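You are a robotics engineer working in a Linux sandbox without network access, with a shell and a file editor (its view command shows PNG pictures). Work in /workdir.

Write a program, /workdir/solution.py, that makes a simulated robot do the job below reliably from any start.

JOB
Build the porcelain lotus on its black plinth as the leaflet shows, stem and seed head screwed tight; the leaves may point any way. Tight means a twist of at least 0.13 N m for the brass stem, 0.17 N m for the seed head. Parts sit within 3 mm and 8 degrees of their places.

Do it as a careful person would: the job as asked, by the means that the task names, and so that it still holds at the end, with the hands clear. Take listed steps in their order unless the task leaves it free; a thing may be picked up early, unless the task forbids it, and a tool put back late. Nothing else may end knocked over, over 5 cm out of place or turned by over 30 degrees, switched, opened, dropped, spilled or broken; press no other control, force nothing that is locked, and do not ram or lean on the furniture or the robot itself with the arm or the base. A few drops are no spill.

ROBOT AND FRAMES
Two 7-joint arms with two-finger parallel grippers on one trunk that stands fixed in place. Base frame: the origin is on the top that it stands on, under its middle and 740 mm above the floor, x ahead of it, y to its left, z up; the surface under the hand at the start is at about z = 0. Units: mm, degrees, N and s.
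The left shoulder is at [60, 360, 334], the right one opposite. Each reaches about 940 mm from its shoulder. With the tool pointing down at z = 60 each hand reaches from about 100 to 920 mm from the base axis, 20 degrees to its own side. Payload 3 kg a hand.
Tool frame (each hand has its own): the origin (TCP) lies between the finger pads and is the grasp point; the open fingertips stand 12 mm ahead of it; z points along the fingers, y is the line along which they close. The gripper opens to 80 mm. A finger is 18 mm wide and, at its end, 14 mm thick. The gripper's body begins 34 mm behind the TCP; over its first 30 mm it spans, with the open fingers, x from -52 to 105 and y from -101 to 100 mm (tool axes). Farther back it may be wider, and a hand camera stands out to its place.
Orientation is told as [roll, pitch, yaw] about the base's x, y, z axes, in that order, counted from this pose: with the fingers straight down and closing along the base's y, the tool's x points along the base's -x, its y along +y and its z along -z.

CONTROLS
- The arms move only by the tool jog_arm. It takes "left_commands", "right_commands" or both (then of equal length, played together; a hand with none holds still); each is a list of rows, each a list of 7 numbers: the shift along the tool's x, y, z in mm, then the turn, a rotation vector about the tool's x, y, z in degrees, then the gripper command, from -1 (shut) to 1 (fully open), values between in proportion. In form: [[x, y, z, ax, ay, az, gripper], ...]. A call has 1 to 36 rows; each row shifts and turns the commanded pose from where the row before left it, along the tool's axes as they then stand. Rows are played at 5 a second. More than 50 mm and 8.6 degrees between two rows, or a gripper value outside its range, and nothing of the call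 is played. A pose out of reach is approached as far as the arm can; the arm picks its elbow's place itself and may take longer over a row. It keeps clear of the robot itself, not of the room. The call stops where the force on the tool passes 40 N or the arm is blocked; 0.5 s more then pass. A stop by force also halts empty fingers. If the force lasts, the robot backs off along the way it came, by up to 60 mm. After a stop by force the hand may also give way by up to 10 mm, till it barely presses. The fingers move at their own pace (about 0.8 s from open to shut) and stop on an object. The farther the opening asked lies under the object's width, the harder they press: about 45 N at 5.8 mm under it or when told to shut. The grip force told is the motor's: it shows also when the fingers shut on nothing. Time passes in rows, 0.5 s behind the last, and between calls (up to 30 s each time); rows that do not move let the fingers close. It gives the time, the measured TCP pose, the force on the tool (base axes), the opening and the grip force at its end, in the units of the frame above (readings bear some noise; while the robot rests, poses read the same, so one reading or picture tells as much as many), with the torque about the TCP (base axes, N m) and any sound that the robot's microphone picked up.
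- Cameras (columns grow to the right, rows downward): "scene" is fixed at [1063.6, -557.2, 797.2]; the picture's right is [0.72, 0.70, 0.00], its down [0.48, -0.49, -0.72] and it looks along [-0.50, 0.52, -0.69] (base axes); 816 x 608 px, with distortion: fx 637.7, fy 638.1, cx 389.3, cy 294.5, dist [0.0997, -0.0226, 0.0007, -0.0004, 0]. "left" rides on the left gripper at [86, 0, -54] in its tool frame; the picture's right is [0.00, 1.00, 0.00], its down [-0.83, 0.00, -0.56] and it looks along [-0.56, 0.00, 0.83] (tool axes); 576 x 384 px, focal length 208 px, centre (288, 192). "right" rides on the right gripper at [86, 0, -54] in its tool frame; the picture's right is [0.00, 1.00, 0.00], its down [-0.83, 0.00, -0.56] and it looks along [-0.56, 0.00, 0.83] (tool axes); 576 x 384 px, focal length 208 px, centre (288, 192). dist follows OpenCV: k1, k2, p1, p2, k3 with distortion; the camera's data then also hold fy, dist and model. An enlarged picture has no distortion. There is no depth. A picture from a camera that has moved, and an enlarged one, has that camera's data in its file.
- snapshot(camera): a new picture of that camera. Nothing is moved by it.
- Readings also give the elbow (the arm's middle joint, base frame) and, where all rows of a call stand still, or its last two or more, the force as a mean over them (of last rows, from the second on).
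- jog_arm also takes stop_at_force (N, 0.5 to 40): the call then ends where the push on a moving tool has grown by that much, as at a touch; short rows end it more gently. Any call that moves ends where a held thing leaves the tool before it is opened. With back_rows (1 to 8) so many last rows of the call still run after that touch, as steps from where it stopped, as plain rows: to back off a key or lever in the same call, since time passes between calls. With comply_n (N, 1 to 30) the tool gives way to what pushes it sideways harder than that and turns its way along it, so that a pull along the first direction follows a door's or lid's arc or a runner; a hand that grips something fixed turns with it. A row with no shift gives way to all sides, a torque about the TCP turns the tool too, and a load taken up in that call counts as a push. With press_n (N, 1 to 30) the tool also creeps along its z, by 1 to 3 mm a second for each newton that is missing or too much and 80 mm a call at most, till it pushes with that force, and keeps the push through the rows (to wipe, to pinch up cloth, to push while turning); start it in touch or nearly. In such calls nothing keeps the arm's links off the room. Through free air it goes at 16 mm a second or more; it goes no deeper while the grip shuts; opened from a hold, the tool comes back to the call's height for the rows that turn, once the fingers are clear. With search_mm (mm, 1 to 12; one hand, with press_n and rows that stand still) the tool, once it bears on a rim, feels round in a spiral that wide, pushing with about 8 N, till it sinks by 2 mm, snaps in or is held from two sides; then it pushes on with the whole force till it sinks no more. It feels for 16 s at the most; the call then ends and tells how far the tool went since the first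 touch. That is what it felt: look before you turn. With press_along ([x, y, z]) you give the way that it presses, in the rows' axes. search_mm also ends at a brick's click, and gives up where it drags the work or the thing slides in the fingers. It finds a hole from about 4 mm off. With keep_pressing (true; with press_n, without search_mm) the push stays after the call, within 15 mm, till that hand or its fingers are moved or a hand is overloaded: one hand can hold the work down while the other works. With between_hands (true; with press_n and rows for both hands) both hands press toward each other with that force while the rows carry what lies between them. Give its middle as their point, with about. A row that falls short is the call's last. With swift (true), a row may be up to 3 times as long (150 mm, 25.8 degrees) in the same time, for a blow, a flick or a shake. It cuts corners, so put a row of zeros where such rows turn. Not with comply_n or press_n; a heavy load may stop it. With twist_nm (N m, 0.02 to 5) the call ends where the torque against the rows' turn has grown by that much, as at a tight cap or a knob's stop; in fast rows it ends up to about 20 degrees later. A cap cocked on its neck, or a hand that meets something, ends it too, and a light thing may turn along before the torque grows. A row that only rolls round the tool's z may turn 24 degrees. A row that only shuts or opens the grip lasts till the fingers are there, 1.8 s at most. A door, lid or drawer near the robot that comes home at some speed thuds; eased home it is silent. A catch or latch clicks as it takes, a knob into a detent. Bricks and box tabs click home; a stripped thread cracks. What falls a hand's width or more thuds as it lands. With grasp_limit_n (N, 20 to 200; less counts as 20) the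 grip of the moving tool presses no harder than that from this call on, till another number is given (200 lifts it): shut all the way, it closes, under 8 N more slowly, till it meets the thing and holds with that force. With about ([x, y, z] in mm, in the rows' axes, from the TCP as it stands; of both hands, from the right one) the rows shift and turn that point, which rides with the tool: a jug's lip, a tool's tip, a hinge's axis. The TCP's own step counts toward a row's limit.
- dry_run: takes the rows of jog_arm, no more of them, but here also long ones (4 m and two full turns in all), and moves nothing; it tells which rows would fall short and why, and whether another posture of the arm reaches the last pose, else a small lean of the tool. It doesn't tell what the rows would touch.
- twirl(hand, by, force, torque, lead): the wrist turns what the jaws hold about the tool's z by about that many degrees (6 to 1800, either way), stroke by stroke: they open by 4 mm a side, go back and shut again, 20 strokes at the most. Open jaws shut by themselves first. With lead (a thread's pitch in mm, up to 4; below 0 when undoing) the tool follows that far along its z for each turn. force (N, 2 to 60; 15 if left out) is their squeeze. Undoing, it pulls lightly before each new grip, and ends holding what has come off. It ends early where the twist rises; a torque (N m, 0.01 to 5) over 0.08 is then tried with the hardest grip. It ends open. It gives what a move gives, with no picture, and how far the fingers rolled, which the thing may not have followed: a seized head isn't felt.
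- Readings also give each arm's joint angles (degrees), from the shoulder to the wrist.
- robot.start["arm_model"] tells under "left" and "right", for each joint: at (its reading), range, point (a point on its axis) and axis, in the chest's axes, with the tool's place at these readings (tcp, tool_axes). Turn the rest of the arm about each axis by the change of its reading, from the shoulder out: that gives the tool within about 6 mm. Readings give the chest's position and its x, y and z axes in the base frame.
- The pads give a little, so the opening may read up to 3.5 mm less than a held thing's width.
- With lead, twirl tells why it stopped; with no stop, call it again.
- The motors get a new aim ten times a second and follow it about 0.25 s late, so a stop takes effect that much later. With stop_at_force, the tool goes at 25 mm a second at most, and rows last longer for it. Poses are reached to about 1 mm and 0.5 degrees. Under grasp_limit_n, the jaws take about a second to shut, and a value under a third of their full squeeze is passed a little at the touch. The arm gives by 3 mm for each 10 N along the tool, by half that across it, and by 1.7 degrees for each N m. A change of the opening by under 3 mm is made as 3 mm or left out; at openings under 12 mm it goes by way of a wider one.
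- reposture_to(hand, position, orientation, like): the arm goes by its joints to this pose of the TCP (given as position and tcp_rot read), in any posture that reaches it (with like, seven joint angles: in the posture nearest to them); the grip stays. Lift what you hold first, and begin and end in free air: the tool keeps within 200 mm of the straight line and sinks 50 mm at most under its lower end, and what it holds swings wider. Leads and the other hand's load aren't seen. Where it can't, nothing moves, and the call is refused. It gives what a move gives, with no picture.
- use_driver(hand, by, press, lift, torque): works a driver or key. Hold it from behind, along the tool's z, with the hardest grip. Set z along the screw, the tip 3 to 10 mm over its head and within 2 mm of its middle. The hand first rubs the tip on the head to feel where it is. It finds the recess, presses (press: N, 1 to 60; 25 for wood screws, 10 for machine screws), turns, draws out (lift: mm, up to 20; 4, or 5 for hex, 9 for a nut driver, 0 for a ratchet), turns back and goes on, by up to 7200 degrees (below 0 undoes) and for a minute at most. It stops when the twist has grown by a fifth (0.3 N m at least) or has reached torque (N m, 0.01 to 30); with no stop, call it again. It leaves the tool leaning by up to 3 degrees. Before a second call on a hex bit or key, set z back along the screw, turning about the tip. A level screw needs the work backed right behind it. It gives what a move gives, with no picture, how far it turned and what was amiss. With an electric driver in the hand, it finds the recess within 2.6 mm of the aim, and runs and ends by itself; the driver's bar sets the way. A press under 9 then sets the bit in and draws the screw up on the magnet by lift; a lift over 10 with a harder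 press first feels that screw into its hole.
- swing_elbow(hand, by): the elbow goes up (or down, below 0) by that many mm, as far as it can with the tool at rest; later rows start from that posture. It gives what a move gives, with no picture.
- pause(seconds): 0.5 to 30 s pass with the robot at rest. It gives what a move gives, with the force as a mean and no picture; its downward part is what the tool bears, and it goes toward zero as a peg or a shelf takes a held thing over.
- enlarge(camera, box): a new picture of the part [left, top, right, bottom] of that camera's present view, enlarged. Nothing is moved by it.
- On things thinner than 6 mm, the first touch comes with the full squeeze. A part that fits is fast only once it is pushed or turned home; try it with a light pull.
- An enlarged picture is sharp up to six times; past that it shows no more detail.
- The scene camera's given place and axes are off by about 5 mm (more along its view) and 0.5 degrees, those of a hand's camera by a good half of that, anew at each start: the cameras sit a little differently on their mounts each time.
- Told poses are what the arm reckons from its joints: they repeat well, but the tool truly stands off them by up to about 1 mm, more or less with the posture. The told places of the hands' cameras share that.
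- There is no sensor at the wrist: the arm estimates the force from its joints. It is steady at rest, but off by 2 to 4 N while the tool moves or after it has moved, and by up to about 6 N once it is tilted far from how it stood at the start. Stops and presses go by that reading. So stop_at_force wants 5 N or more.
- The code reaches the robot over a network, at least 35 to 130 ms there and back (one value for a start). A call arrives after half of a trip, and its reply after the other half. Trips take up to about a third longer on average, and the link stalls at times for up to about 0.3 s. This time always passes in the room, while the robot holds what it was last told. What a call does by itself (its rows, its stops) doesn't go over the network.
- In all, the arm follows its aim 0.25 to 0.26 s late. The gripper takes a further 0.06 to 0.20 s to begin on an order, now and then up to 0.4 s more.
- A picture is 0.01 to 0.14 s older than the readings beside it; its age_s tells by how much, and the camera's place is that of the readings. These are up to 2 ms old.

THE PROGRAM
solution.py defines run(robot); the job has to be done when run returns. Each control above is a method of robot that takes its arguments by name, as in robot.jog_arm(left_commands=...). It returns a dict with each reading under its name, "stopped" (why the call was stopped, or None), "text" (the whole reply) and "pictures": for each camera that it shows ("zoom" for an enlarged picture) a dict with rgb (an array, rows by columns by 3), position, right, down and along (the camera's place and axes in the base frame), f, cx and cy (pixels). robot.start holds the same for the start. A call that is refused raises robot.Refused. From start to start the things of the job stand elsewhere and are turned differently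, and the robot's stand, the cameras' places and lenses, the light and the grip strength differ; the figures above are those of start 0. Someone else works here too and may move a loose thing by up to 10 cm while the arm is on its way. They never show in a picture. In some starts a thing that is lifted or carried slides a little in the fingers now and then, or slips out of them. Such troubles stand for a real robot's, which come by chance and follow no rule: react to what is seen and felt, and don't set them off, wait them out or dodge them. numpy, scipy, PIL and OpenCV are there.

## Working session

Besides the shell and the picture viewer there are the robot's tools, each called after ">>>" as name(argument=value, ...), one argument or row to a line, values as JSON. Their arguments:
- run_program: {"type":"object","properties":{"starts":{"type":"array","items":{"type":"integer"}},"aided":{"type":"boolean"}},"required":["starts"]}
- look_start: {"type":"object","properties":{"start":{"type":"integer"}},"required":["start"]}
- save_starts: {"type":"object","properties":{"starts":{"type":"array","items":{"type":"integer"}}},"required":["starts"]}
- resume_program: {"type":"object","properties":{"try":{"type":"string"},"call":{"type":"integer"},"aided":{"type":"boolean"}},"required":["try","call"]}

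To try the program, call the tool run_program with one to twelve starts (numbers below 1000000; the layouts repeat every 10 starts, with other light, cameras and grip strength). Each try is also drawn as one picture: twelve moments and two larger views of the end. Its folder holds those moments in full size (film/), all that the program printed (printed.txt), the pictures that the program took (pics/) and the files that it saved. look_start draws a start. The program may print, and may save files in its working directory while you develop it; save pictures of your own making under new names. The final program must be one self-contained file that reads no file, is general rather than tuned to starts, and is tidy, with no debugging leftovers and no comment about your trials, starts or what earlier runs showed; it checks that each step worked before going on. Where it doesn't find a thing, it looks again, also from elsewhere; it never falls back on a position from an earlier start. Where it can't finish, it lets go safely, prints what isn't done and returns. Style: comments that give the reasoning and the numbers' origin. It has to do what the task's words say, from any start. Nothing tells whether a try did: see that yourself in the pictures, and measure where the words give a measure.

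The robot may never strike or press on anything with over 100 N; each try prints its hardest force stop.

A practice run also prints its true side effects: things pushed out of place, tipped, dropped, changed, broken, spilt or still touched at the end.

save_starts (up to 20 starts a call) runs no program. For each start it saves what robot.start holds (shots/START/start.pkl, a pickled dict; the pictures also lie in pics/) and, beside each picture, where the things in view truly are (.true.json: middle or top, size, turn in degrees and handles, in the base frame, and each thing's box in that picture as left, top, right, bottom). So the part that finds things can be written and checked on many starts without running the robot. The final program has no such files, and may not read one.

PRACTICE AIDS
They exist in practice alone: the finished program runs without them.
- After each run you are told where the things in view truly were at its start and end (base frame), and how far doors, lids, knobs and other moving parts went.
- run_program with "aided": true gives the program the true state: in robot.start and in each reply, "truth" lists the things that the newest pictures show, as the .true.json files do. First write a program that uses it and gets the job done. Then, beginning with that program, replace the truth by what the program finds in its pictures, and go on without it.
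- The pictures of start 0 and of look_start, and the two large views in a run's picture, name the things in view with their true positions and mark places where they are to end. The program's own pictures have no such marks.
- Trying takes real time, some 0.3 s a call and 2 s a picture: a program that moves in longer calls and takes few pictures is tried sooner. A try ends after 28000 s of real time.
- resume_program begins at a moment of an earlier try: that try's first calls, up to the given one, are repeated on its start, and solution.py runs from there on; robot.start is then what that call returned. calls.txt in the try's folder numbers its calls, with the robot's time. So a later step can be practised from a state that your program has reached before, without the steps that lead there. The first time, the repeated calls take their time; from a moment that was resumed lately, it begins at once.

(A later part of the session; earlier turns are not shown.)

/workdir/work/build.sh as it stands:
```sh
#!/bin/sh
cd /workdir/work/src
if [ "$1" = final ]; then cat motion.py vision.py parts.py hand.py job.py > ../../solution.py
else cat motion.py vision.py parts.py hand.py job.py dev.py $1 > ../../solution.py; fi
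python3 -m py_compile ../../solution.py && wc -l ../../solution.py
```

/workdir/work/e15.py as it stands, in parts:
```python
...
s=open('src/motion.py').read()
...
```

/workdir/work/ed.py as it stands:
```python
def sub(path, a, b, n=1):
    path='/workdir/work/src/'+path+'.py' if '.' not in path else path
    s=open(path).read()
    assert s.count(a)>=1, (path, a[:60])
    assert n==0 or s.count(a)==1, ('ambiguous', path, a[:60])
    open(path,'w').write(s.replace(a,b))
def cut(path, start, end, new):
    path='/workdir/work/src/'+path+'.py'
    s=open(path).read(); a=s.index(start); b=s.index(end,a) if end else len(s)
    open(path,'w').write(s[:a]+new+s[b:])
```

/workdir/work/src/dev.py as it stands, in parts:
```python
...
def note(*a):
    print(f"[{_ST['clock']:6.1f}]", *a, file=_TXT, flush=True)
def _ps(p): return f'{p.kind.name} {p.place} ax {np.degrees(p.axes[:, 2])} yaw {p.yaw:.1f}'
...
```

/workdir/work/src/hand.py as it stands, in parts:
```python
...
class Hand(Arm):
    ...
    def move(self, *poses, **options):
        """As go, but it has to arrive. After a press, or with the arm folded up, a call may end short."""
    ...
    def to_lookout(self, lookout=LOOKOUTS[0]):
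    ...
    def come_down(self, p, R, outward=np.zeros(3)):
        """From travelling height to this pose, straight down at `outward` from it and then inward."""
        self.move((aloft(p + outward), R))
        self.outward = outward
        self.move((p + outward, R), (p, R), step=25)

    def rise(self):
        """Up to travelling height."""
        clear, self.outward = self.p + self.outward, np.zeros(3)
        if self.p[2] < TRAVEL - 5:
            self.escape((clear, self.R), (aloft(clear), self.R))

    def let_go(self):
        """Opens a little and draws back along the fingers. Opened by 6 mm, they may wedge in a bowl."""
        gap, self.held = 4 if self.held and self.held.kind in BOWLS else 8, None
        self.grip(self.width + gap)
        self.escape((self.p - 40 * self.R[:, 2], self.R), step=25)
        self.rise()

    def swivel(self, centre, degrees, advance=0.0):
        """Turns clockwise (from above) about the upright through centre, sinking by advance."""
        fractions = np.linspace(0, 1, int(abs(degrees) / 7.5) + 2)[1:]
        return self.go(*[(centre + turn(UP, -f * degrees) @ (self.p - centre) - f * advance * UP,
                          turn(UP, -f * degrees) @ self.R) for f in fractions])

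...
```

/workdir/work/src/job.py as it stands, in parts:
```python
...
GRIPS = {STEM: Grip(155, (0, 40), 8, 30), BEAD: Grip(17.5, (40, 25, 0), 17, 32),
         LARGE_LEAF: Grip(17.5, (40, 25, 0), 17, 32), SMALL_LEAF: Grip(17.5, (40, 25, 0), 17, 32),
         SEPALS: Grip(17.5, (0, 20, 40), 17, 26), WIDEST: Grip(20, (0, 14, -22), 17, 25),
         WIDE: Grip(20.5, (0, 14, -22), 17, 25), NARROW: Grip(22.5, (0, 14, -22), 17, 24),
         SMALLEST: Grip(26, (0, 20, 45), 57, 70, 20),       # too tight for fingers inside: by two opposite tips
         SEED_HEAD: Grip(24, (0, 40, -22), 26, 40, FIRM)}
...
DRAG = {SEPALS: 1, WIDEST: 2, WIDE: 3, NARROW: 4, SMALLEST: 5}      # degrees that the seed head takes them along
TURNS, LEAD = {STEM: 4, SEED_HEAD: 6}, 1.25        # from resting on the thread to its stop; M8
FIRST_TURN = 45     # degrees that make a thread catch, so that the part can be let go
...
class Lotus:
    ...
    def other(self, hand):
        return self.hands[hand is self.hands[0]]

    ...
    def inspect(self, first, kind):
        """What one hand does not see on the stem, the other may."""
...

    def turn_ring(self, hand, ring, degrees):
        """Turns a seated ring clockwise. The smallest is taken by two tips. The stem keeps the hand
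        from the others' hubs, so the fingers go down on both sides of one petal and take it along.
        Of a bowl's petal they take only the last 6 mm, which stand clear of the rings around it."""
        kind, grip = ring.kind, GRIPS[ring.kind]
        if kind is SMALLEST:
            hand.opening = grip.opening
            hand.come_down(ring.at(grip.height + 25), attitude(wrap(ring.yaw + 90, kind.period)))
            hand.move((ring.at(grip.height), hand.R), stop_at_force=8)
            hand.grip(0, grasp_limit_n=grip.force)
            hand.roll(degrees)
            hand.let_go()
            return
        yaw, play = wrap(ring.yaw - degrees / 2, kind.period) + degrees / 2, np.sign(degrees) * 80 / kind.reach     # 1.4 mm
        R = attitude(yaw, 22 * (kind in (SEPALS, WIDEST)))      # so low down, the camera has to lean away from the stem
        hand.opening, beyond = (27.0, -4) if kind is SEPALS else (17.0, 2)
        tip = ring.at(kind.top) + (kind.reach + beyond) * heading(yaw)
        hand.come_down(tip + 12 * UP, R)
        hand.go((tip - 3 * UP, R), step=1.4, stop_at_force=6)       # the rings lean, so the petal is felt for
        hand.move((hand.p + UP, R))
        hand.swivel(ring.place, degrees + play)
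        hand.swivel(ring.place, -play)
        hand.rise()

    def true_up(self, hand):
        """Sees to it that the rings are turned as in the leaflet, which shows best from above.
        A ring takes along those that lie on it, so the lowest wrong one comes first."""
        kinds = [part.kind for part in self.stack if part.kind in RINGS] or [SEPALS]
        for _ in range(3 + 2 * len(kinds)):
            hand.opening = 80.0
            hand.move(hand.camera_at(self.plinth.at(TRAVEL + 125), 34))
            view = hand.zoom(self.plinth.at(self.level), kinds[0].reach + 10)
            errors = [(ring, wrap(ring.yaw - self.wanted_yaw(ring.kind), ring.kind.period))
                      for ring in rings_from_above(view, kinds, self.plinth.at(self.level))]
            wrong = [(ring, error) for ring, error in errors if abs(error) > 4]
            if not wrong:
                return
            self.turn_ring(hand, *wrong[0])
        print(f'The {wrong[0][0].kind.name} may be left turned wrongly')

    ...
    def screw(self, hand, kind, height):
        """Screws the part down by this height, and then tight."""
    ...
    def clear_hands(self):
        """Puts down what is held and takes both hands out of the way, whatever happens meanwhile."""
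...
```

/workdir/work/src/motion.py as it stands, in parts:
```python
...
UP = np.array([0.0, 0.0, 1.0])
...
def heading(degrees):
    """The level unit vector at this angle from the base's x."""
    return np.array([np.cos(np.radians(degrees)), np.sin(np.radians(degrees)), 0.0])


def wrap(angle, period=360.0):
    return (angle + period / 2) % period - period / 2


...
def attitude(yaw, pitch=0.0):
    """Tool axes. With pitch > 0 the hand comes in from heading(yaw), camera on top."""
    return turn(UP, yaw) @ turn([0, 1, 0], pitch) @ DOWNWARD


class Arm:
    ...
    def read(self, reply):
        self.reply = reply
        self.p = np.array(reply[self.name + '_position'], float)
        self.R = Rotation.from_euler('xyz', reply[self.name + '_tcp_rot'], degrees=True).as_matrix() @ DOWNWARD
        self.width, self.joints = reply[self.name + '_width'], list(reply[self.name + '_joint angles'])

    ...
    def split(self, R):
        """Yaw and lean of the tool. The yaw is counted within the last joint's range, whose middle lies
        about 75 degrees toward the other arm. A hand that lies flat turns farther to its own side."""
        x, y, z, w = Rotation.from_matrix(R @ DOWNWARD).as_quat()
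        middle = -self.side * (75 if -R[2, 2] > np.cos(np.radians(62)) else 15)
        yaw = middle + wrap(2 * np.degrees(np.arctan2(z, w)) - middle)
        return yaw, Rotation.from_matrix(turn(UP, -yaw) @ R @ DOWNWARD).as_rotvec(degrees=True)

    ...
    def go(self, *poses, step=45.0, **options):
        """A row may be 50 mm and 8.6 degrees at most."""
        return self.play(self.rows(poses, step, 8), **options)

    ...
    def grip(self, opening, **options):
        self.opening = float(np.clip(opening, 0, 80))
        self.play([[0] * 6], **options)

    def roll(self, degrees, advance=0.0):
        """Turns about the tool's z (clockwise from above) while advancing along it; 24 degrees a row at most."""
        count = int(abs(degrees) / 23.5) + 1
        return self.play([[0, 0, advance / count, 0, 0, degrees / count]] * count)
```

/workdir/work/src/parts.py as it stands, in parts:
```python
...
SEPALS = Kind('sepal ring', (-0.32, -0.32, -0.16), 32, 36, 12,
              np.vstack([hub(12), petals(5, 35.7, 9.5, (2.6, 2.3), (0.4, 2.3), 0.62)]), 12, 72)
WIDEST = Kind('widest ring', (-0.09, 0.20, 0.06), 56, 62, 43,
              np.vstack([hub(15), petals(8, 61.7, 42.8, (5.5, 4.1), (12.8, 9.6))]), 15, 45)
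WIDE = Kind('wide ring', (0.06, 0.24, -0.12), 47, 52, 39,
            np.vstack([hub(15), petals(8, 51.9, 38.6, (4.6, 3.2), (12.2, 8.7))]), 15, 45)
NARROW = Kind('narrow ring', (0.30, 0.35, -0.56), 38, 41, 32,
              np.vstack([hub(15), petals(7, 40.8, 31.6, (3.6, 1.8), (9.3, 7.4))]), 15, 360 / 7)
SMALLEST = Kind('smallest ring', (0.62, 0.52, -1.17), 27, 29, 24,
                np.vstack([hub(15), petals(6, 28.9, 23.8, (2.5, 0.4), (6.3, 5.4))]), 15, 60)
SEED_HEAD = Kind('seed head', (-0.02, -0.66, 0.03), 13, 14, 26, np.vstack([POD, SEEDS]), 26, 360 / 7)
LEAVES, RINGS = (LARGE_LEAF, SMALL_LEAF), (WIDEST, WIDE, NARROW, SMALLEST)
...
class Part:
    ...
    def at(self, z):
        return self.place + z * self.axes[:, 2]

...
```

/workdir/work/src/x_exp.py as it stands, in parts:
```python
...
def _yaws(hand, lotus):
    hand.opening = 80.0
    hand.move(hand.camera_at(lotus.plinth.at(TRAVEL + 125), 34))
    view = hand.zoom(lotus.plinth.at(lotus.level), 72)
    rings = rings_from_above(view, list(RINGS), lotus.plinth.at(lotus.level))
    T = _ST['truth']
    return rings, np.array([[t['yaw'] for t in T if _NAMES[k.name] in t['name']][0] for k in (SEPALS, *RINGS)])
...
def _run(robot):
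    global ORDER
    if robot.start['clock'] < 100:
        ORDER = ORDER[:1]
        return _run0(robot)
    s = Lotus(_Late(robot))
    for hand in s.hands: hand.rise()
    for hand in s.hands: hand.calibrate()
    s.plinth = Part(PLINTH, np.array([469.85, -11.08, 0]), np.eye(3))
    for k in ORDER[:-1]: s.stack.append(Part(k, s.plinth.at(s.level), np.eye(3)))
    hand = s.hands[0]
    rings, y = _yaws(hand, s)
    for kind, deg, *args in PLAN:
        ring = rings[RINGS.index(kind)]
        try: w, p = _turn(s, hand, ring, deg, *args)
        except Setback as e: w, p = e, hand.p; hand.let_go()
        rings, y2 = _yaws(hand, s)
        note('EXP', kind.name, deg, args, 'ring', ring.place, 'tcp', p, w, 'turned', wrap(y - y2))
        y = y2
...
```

```bash
cd /workdir/work; python3 - <<'E'
import glob,re,numpy as np
np.set_printoptions(suppress=True,precision=1,linewidth=200)
def V(s): return np.array([float(x) for x in s.replace(',',' ').split()])
for f in sorted(glob.glob('../runs/036_*/log.txt')):
    T=open(f).read()
    E=[V(m[0])[:2]-V(m[1])[:2] for m in re.findall(r'look_at \S+ stem \[(.*?)\].*TRUE \[(.*?)\]',T)]
    F=[V(m)[:2] for m in re.findall(r'turn \w+ 2\d\d T .*F \[(.*?)\]',T)]
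    print(f[8:-8],len(E),'opp',E[1],'front',E[2],'F',np.mean(F,0),'max',np.linalg.norm(F,axis=1).max().round(1), T.count('SETBACK'))
E
```

```text
036_start135 9 opp [-0.7  0.2] front [-1.4 -0.3] F [1.1 0.7] max 7.0 0
036_start137 9 opp [0.4 1.2] front [-0.6 -0.9] F [0.8 0.8] max 3.4 0
036_start143 9 opp [-0.3  0.3] front [-0.7 -0.2] F [0.9 0.7] max 5.3 0
036_start145 9 opp [ 0.4 -0.1] front [ 0.  -0.8] F [-2.5 -4.2] max 6.0 0
036_start147 9 opp [0.9 0.2] front [-0.  -0.2] F [-1.8 -2.4] max 5.3 0
036_start7001 9 opp [0.8 0.4] front [-1.1 -0.5] F [1.  1.1] max 4.8 0
036_start7505 9 opp [ 0.8 -0.7] front [0.4 1.1] F [-3.1 -1.8] max 5.7 0
036_start7506 9 opp [1.2 1.1] front [-0.8 -1.7] F [2.6 2.2] max 5.9 0
```

>>> resume_program(
  try="035_start200",
  call=520,
  aided=true,
)

```text
start 200: the program ran to its end; ended at 819 s after 126 calls; force stops 0; side effects: none; picture: runs/037_start200/film.png
truly, at the start (base frame, mm): lotus plinth middle [470.0, -10.0, 21.0], turned 90.0 degrees; stem bead middle [699.0, -288.0, 9.0], turned -77.0 degrees; large lotus leaf middle [611.0, -338.0, 17.0], turned -93.0 degrees; stem bead middle [488.0, -414.0, 19.0], turned -119.0 degrees; small lotus leaf middle [515.0, -329.0, 17.0], turned -87.0 degrees; stem bead middle [495.0, -228.0, 19.0], turned 89.0 degrees; sepal ring middle [395.0, -416.0, 16.0], turned -170.0 degrees; widest petal ring middle [371.0, 353.0, 32.0], turned -42.0 degrees; wide petal ring middle [620.0, 231.0, 30.0], turned 99.0 degrees; narrow petal ring middle [590.0, 387.0, 26.0], turned 85.0 degrees; smallest petal ring middle [500.0, 213.0, 22.0], turned 89.0 degrees; brass stem middle [400.0, -236.0, 101.0], turned 179.0 degrees; seed head middle [405.0, 214.0, 23.0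], turned 179.0 degrees; stem board middle [498.0, -308.0, 10.0], turned 89.0 degrees; petal board middle [521.0, 287.0, 5.0], turned 89.0 degrees
truly, at the end (base frame, mm): lotus plinth middle [470.0, -11.0, 21.0], turned 90.0 degrees; stem bead middle [470.0, -11.0, 119.0], turned 65.0 degrees; large lotus leaf middle [517.0, -14.0, 68.0], turned -4.0 degrees; stem bead middle [470.0, -11.0, 87.0], turned -114.0 degrees; small lotus leaf middle [506.0, -12.0, 101.0], turned -2.0 degrees; stem bead middle [470.0, -10.0, 55.0], turned 95.0 degrees; sepal ring middle [468.0, -10.0, 134.0], turned 163.0 degrees; widest petal ring middle [471.0, -11.0, 162.0], turned -42.0 degrees; wide petal ring middle [471.0, -11.0, 175.0], turned 119.0 degrees; narrow petal ring middle [471.0, -9.0, 186.0], turned 86.0 degrees; smallest petal ring middle [471.0, -11.0, 197.0], turned 112.0 degrees; brass stem middle [470.0, -11.0, 121.0], turned -159.0 degrees; seed head middle [470.0, -11.0, 220.0], turned 157.0 degrees; lotus leaflet middle [179.0, 12.0, 133.0], turned 88.0 degrees; petal board middle [521.0, 287.0, 5.0], turned 89.0 degrees; stem board middle [498.0, -308.0, 10.0], turned 89.0 degrees
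```

```bash
cd /workdir/work; grep -E "EXP|jog|SETB|Error" ../runs/037_start200/log.txt | cut -c1-230
```

```text
[ 687.7] EXP smallest ring 15 [28.5] ring [471.26 -10.82 185.  ] tcp [471.1 -10.4 213.4] 56.8 turned [ 0.  0.  0.  1. 15.]
[ 699.0] EXP smallest ring -15 [28.5] ring [471.58 -10.52 185.  ] tcp [472.1 -10.  213.8] 56.8 turned [  0.   0.   0.  -1. -15.]
[ 710.1] EXP smallest ring 15 [30.5] ring [471.7  -10.73 185.  ] tcp [472.1 -10.7 215.8] 56.8 turned [ 0.  0.  0.  1. 15.]
[ 721.9] EXP smallest ring -15 [30.5] ring [471.34 -10.19 185.  ] tcp [471.5 -10.3 215.3] 56.8 turned [  0.   0.   0.  -1. -16.]
[ 732.6] EXP narrow ring 15 [3, 13] ring [471.51 -10.56 170.  ] tcp [514.9 -18.9 205.8] [-1.4, 1.3, -0.4] turned [ 0.  0.  0. 15. 16.]
[ 743.5] EXP narrow ring -15 [3, 13] ring [471.54 -10.64 170.  ] tcp [510.4 -29.3 205.1] [-0.8, 2.0, 0.4] turned [  0.  -1.  -1. -15. -16.]
[ 754.0] EXP narrow ring 15 [1, 15] ring [471.36 -10.84 170.  ] tcp [514.4 -17.2 203.6] [-3.4, -0.8, 2.5] turned [ 0.  0.  0. 15. 15.]
[ 764.5] EXP narrow ring -15 [1, 15] ring [471.52 -10.66 170.  ] tcp [511.1 -29.1 203.8] [-0.6, 0.8, 3.2] turned [  0.   0.   0. -14. -11.]
[ 774.8] EXP wide ring 15 [2, 13] ring [471.78 -10.29 155.  ] tcp [520.5  13.9 196.5] [-2.3, 1.0, 0.4] turned [ 0.  0. 12. 12. 11.]
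[ 785.2] EXP wide ring -15 [2, 13] ring [471.94 -10.85 155.  ] tcp [524.8   2.4 196. ] [-2.0, 0.0, -0.6] turned [  0.   0. -14. -14. -14.]
[ 795.8] EXP widest ring 15 [1, 13] ring [471.62 -10.07 140.  ] tcp [535.4  -7.3 184.9] [-1.8, 1.1, 0.1] turned [ 0. 14. 14. 14. 15.]
[ 806.2] EXP widest ring -15 [1, 13] ring [471.45 -10.55 140.  ] tcp [534.2 -23.8 184.8] [-1.6, 1.9, 1.8] turned [ -1. -16. -16. -16. -16.]
[ 818.3] EXP smallest ring 15 [26] ring [471.14 -11.06 185.  ] tcp [471.2 -11.6 211. ] 56.4 turned [ 1.  1.  1. 10. 14.]
```

```bash
cd /workdir/work; python3 - <<'E'
from ed import *
cut('job','    def turn_ring(self','    def true_up(self','''    def turn_ring(self, hand, ring, degrees):
        """Turns a seated ring clockwise. The smallest is taken by two tips. The stem keeps the hand
        from the others' hubs, so the fingers go down on both sides of one petal and take it along."""
        kind, (hand.opening, beyond, over, pitch) = ring.kind, NUDGES[ring.kind]
        if kind is SMALLEST:
            hand.come_down(ring.at(kind.top + 25), attitude(wrap(ring.yaw + 90, kind.period)))
            hand.move((ring.at(kind.top + over), hand.R), stop_at_force=8)
            hand.grip(0, grasp_limit_n=GRIPS[kind].force)
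            hand.roll(degrees)
            hand.let_go()
            return
        yaw = wrap(ring.yaw - degrees / 2, kind.period) + degrees / 2       # ahead, where the leaves tip the rings
        tip, R = ring.at(kind.top) + (kind.reach + beyond) * heading(yaw), attitude(yaw, pitch)
        play = np.sign(degrees) * np.degrees(1.4 / kind.reach)              # between a finger and the petal
        hand.come_down(tip + 14 * UP, R)
        hand.go((tip + over * UP, R), step=1.4, stop_at_force=6)
        hand.move((hand.p + UP, R))
        hand.swivel(ring.place, degrees + play)
        hand.swivel(ring.place, -play)
        hand.rise()

''')
sub('job','''TURNS, LEAD =''','''# To turn a seated ring: the opening, the TCP's place beyond and over a petal's tip, and the pitch. The fingertips
# have to stay above the tips of the ring below, and low down the camera has to lean away from the stem.
NUDGES = {SEPALS: (27, -4, -3, 22), WIDEST: (17, 2, -3, 22), WIDE: (13, 2, 0.5, 0), NARROW: (13, 2, 1.5, 0),
          SMALLEST: (70, 0, 5.5, 0)}
TURNS, LEAD =''')
s=open('src/x_exp.py').read()
a=s.index('    rings, y = _yaws(hand, s)\n'); 
s=s[:a]+'''    import random
    rng = random.Random(5)
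    for rep in range(3):
        hand = s.hands[rep % 2]
        s.other(hand).to_lookout()
        for k in RINGS if rep < 2 else RINGS[1:]:
            rings, y = _yaws(hand, s)
            d = rng.choice([-1, 1]) * rng.uniform(6, 0.48 * k.period)
            s.turn_ring(hand, rings[RINGS.index(k)], d)
            note('EXP', k.name, round(d), wrap(y - _yaws(hand, s)[1]))
        s.true_up(hand)
    hand = s.hands[1]; s.other(hand).to_lookout(); s.true_up(hand)
    s.screw(hand, SEED_HEAD, 7.3)
    note('RESULT', _ps(s.inspect(hand, SEED_HEAD)))
    s.clear_hands()
'''
open('src/x_exp.py','w').write(s)
E
./build.sh x_exp.py
```

```text
1746 ../../solution.py
```

>>> resume_program(
  try="035_start200",
  call=520,
  aided=true,
)

```text
start 200: the program ran to its end; ended at 1100 s after 350 calls; force stops 0; side effects: none; picture: runs/038_start200/film.png
truly, at the start (base frame, mm): lotus plinth middle [470.0, -10.0, 21.0], turned 90.0 degrees; stem bead middle [699.0, -288.0, 9.0], turned -77.0 degrees; large lotus leaf middle [611.0, -338.0, 17.0], turned -93.0 degrees; stem bead middle [488.0, -414.0, 19.0], turned -119.0 degrees; small lotus leaf middle [515.0, -329.0, 17.0], turned -87.0 degrees; stem bead middle [495.0, -228.0, 19.0], turned 89.0 degrees; sepal ring middle [395.0, -416.0, 16.0], turned -170.0 degrees; widest petal ring middle [371.0, 353.0, 32.0], turned -42.0 degrees; wide petal ring middle [620.0, 231.0, 30.0], turned 99.0 degrees; narrow petal ring middle [590.0, 387.0, 26.0], turned 85.0 degrees; smallest petal ring middle [500.0, 213.0, 22.0], turned 89.0 degrees; brass stem middle [400.0, -236.0, 101.0], turned 179.0 degrees; seed head middle [405.0, 214.0, 23.0], turned 179.0 degrees; stem board middle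 [498.0, -308.0, 10.0], turned 89.0 degrees; petal board middle [521.0, 287.0, 5.0], turned 89.0 degrees
truly, at the end (base frame, mm): lotus plinth middle [471.0, -11.0, 21.0], turned 90.0 degrees; stem bead middle [470.0, -11.0, 119.0], turned 63.0 degrees; large lotus leaf middle [518.0, -15.0, 71.0], turned -5.0 degrees; stem bead middle [471.0, -11.0, 87.0], turned -115.0 degrees; small lotus leaf middle [506.0, -12.0, 103.0], turned -3.0 degrees; stem bead middle [471.0, -11.0, 55.0], turned 93.0 degrees; sepal ring middle [467.0, -10.0, 134.0], turned 163.0 degrees; widest petal ring middle [470.0, -11.0, 162.0], turned -46.0 degrees; wide petal ring middle [470.0, -11.0, 175.0], turned 113.0 degrees; narrow petal ring middle [470.0, -9.0, 186.0], turned 90.0 degrees; smallest petal ring middle [470.0, -10.0, 197.0], turned 119.0 degrees; brass stem middle [471.0, -11.0, 121.0], turned -159.0 degrees; seed head middle [471.0, -11.0, 213.0], turned -158.0 degrees; petal board middle [521.0, 287.0, 5.0], turned 89.0 degrees; stem board middle [498.0, -308.0, 10.0], turned 89.0 degrees
```

```bash
cd /workdir/work; grep -E "EXP|jog|SETB|Error|RINGS|TURN_RING|RESULT|look_at" ../runs/038_start200/log.txt | cut -c1-170
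```

```text
[ 673.6]   #2 RINGS plinth 0 est [0, 0, -1, 0] true [0, -1, 0, -1, 0]
[ 683.6]   TURN_RING widest ring 17.6
[ 684.8]   #3 RINGS plinth 0 est [-17, -16, -17, -16] true [0, -17, -16, -17, -16]
[ 684.8] EXP widest ring 18 [ 0. 16. 16. 16. 16.]
[ 686.1]   #4 RINGS plinth 0 est [-17, -16, -17, -16] true [0, -17, -16, -17, -16]
[ 695.8]   TURN_RING wide ring -19.1
[ 697.6]   #5 RINGS plinth 0 est [-17, 3, 2, 4] true [0, -16, 4, 2, 4]
[ 697.6] EXP wide ring -19 [  0.  -1. -20. -19. -20.]
[ 698.9]   #6 RINGS plinth 0 est [-17, 3, 2, 4] true [0, -16, 4, 2, 4]
[ 708.5]   TURN_RING narrow ring -18.1
[ 710.0]   #7 RINGS plinth 0 est [-15, 4, 21, 22] true [0, -16, 4, 20, 22]
[ 710.0] EXP narrow ring -18 [  0.   0.   0. -18. -18.]
[ 711.4]   #8 RINGS plinth 0 est [-15, 4, 21, 22] true [0, -16, 4, 20, 22]
[ 719.9]   TURN_RING smallest ring -8.6
[ 721.6]   #9 RINGS plinth 0 est [-15, 4, 21, -29] true [0, -16, 4, 20, -29]
[ 721.6] EXP smallest ring -9 [ 0.  0.  0.  0. -9.]
[ 723.1]   #10 RINGS plinth 0 est [-15, 4, 20, -29] true [0, -16, 4, 20, -29]
[ 733.4]   TURN_RING widest ring -15.4
[ 734.4]   #11 RINGS plinth 0 est [1, 21, -14, -13] true [1, 1, 20, -14, -13]
[ 740.8]    jog turn_ring right stopped in row 10 (right hand): the force on the tool change [] [] [526.2, -8.7, 195.2] [-2.0, 1.8, 0.6] 12.9
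[ 744.7]   TURN_RING wide ring 20.6
[ 746.3]   #12 RINGS plinth 0 est [1, 1, 18, 29] true [1, 1, 0, 18, 28]
[ 755.8]   TURN_RING narrow ring 18.4
[ 757.5]   #13 RINGS plinth 0 est [1, 0, -1, 9] true [1, 0, 0, -1, 9]
[ 766.9]   TURN_RING smallest ring 9.3
[ 768.7]   #14 RINGS plinth 0 est [1, 0, -1, 0] true [1, 0, 0, -1, 0]
[ 774.5]   #15 RINGS plinth 0 est [1, 0, -1, 0] true [1, 0, 0, -1, 0]
[ 785.0]   TURN_RING widest ring 19.5
[ 786.1]   #16 RINGS plinth 0 est [-18, -19, -20, -19] true [0, -18, -18, -19, -18]
[ 786.1] EXP widest ring 20 [ 1. 18. 18. 18. 18.]
[ 787.5]   #17 RINGS plinth 0 est [-18, -19, -20, -19] true [0, -18, -18, -19, -18]
[ 797.2]   TURN_RING wide ring 14.5
[ 798.8]   #18 RINGS plinth 0 est [-18, 12, 17, 27] true [0, -18, 12, 17, 27]
[ 798.8] EXP wide ring 14 [ 0.  0. 14. 15. 15.]
[ 800.1]   #19 RINGS plinth 0 est [-18, 12, 17, 27] true [0, -18, 12, 17, 27]
[ 809.8]   TURN_RING narrow ring -6.2
[ 811.4]   #20 RINGS plinth 0 est [-18, 12, 22, -28] true [0, -18, 12, 22, -28]
[ 811.4] EXP narrow ring -6 [ 0.  0.  0. -5. -5.]
[ 812.7]   #21 RINGS plinth 0 est [-18, 12, 22, -28] true [0, -18, 12, 22, -28]
[ 821.8]   TURN_RING smallest ring -15.3
[ 823.6]   #22 RINGS plinth 0 est [-18, 12, 22, -14] true [0, -18, 12, 22, -13]
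[ 823.6] EXP smallest ring -15 [  0.   0.   0.   0. -15.]
[ 824.9]   #23 RINGS plinth 0 est [-18, 12, 22, -14] true [0, -18, 12, 22, -13]
[ 834.9]   TURN_RING widest ring -18.1
[ 836.3]   #24 RINGS plinth 0 est [-2, -16, -12, 3] true [1, -1, -16, -12, 4]
[ 846.2]   TURN_RING wide ring -15.9
[ 847.9]   #25 RINGS plinth 0 est [-2, -1, 3, 19] true [1, -1, 0, 3, 19]
[ 856.6]   TURN_RING smallest ring 18.9
[ 858.4]   #26 RINGS plinth 0 est [-2, -1, 3, 0] true [1, -1, 0, 3, 0]
[ 864.1]   #27 RINGS plinth 0 est [-1, -1, 3, 0] true [1, -1, 0, 3, 0]
[ 874.8]   TURN_RING wide ring -20.3
[ 876.4]   #28 RINGS plinth 0 est [0, 21, 24, 21] true [1, -1, 20, 24, 21]
[ 876.4] EXP wide ring -20 [  0.   0. -21. -21. -21.]
[ 877.7]   #29 RINGS plinth 0 est [0, 21, 24, 21] true [1, -1, 20, 24, 21]
[ 887.4]   TURN_RING narrow ring 9.0
[ 889.0]   #30 RINGS plinth 0 est [-1, 21, 14, 11] true [1, -1, 20, 14, 11]
[ 889.0] EXP narrow ring 9 [ 0.  0.  0. 10. 10.]
[ 890.3]   #31 RINGS plinth 0 est [-1, 21, 14, 11] true [1, -1, 20, 14, 11]
[ 899.4]   TURN_RING smallest ring -9.2
[ 900.9]   #32 RINGS plinth 0 est [-1, 21, 14, 20] true [1, -1, 20, 14, 20]
[ 900.9] EXP smallest ring -9 [ 0.  0.  0.  0. -9.]
[ 902.2]   #33 RINGS plinth 0 est [-1, 21, 14, 20] true [1, -1, 20, 14, 20]
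[ 912.5]   TURN_RING wide ring 20.6
[ 914.1]   #34 RINGS plinth 0 est [0, 0, -7, -1] true [1, -1, 0, -7, -1]
[ 920.2]    jog turn_ring right stopped in row 9 (right hand): the force on the tool changed [] [] [514.3, -21.6, 205.0] [-1.7, 1.0, 4.1] 9.9
[ 924.6]   TURN_RING narrow ring -6.6
[ 926.3]   #35 RINGS plinth 0 est [0, 1, 1, 7] true [2, 0, 0, 1, 7]
[ 935.0]   TURN_RING smallest ring 7.1
[ 936.8]   #36 RINGS plinth 0 est [0, 1, 1, 0] true [2, 0, 0, 1, 0]
[ 943.2]   #37 RINGS plinth 0 est [0, 1, 1, 0] true [2, 0, 0, 1, 0]
[ 952.4]    jog hold_plinth right stopped in row 9 (right hand): the force on the tool changed [] [] [468.9, -66.0, 42.8] [-1.3, 1.8, 0.5] 67.6
[ 959.2]   #39 look_at 0.64 seed head [470.41 -11.02 207.32] ax [ 0.   0.  57.3] yaw 2.7 TRUE [470.0, -11.0, 220.0] yaw 157.0 tilt 0
[ 962.7]   #40 look_at 0.59 seed head [470.48 -10.87 207.04] ax [ 0.   0.  57.3] yaw 2.6 TRUE [470.0, -11.0, 220.0] yaw 157.0 tilt 0
[ 965.5]   #41 look_at 0.65 seed head [470.22 -10.88 207.08] ax [ 0.   0.  57.3] yaw 2.7 TRUE [470.0, -11.0, 220.0] yaw 157.0 tilt 0
[ 976.5]   #42 look_at 0.65 seed head [470.28 -10.79 206.12] ax [ 0.   0.  57.3] yaw 44.8 TRUE [470.0, -11.0, 219.0] yaw -109.0 tilt 0
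[ 987.7]   #43 look_at 0.68 seed head [470.13 -11.   205.33] ax [ 0.   0.  57.3] yaw 35.9 TRUE [470.0, -11.0, 218.0] yaw -15.0 tilt 0
[ 997.7]   #44 look_at 0.70 seed head [470.23 -10.92 204.26] ax [ 0.   0.  57.3] yaw 27.1 TRUE [470.0, -11.0, 217.0] yaw 79.0 tilt 0
[1007.9]   #45 look_at 0.69 seed head [470.44 -10.65 203.34] ax [ 0.   0.  57.3] yaw 18.1 TRUE [470.0, -11.0, 217.0] yaw 173.0 tilt 0
[1017.7]   #46 look_at 0.68 seed head [470.14 -11.2  202.81] ax [ 0.   0.  57.3] yaw 9.5 TRUE [470.0, -11.0, 216.0] yaw -93.0 tilt 0
[1028.7]   #47 look_at 0.69 seed head [470.38 -10.78 201.59] ax [ 0.   0.  57.3] yaw 52.1 TRUE [470.0, -11.0, 215.0] yaw 1.0 tilt 0
[1038.8]   #48 look_at 0.70 seed head [470.7  -10.65 200.58] ax [ 0.   0.  57.3] yaw -0.8 TRUE [470.0, -11.0, 214.0] yaw 102.0 tilt 0
[1049.8]   #49 look_at 0.71 seed head [470.53 -10.94 200.42] ax [ 0.   0.  57.3] yaw 25.3 TRUE [470.0, -11.0, 213.0] yaw -26.0 tilt 0
[1056.8]   #50 look_at 0.69 seed head [470.47 -10.53 199.8 ] ax [ 0.   0.  57.3] yaw 39.8 TRUE [471.0, -11.0, 213.0] yaw -63.0 tilt 0
[1064.0]   #51 look_at 0.70 seed head [470.51 -10.69 199.91] ax [ 0.   0.  57.3] yaw 9.4 TRUE [471.0, -11.0, 213.0] yaw -93.0 tilt 0
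[1071.0]   #52 look_at 0.69 seed head [470.48 -10.58 199.82] ax [ 0.   0.  57.3] yaw 30.8 TRUE [471.0, -11.0, 213.0] yaw -123.0 tilt 0
[1078.1]   #53 look_at 0.69 seed head [470.34 -10.85 199.77] ax [ 0.   0.  57.3] yaw 3.3 TRUE [471.0, -11.0, 213.0] yaw -151.0 tilt 0
[1085.2]   #54 look_at 0.65 seed head [470.76 -10.7  199.91] ax [ 0.   0.  57.3] yaw 47.7 TRUE [471.0, -11.0, 213.0] yaw -158.0 tilt 0
[1097.7] RESULT seed head [469.72 -11.   199.84] ax [ 0.   0.  57.3] yaw -3.7
```

```bash
cd /workdir/work; ./build.sh final; awk 'length>122{print FILENAME": "FNR": "length}' ../solution.py; python3 -m pyflakes ../solution.py 2>/dev/null; cp ../solution.py final_v13.py; rm -rf src_v13; cp -r src src_v13; grep -n "print\|open(" ../solution.py
```

```text
1580 ../../solution.py
1377:                print(mishap)
1414:        print(f'The {wrong[0][0].kind.name} may be left turned wrongly')
1542:                print(mishap)
1564:                print(mishap)
1578:        print('Stopped:', reason)
1579:        print('Not done:', ', '.join(kind.name for kind in ORDER[len(lotus.stack):]))
```

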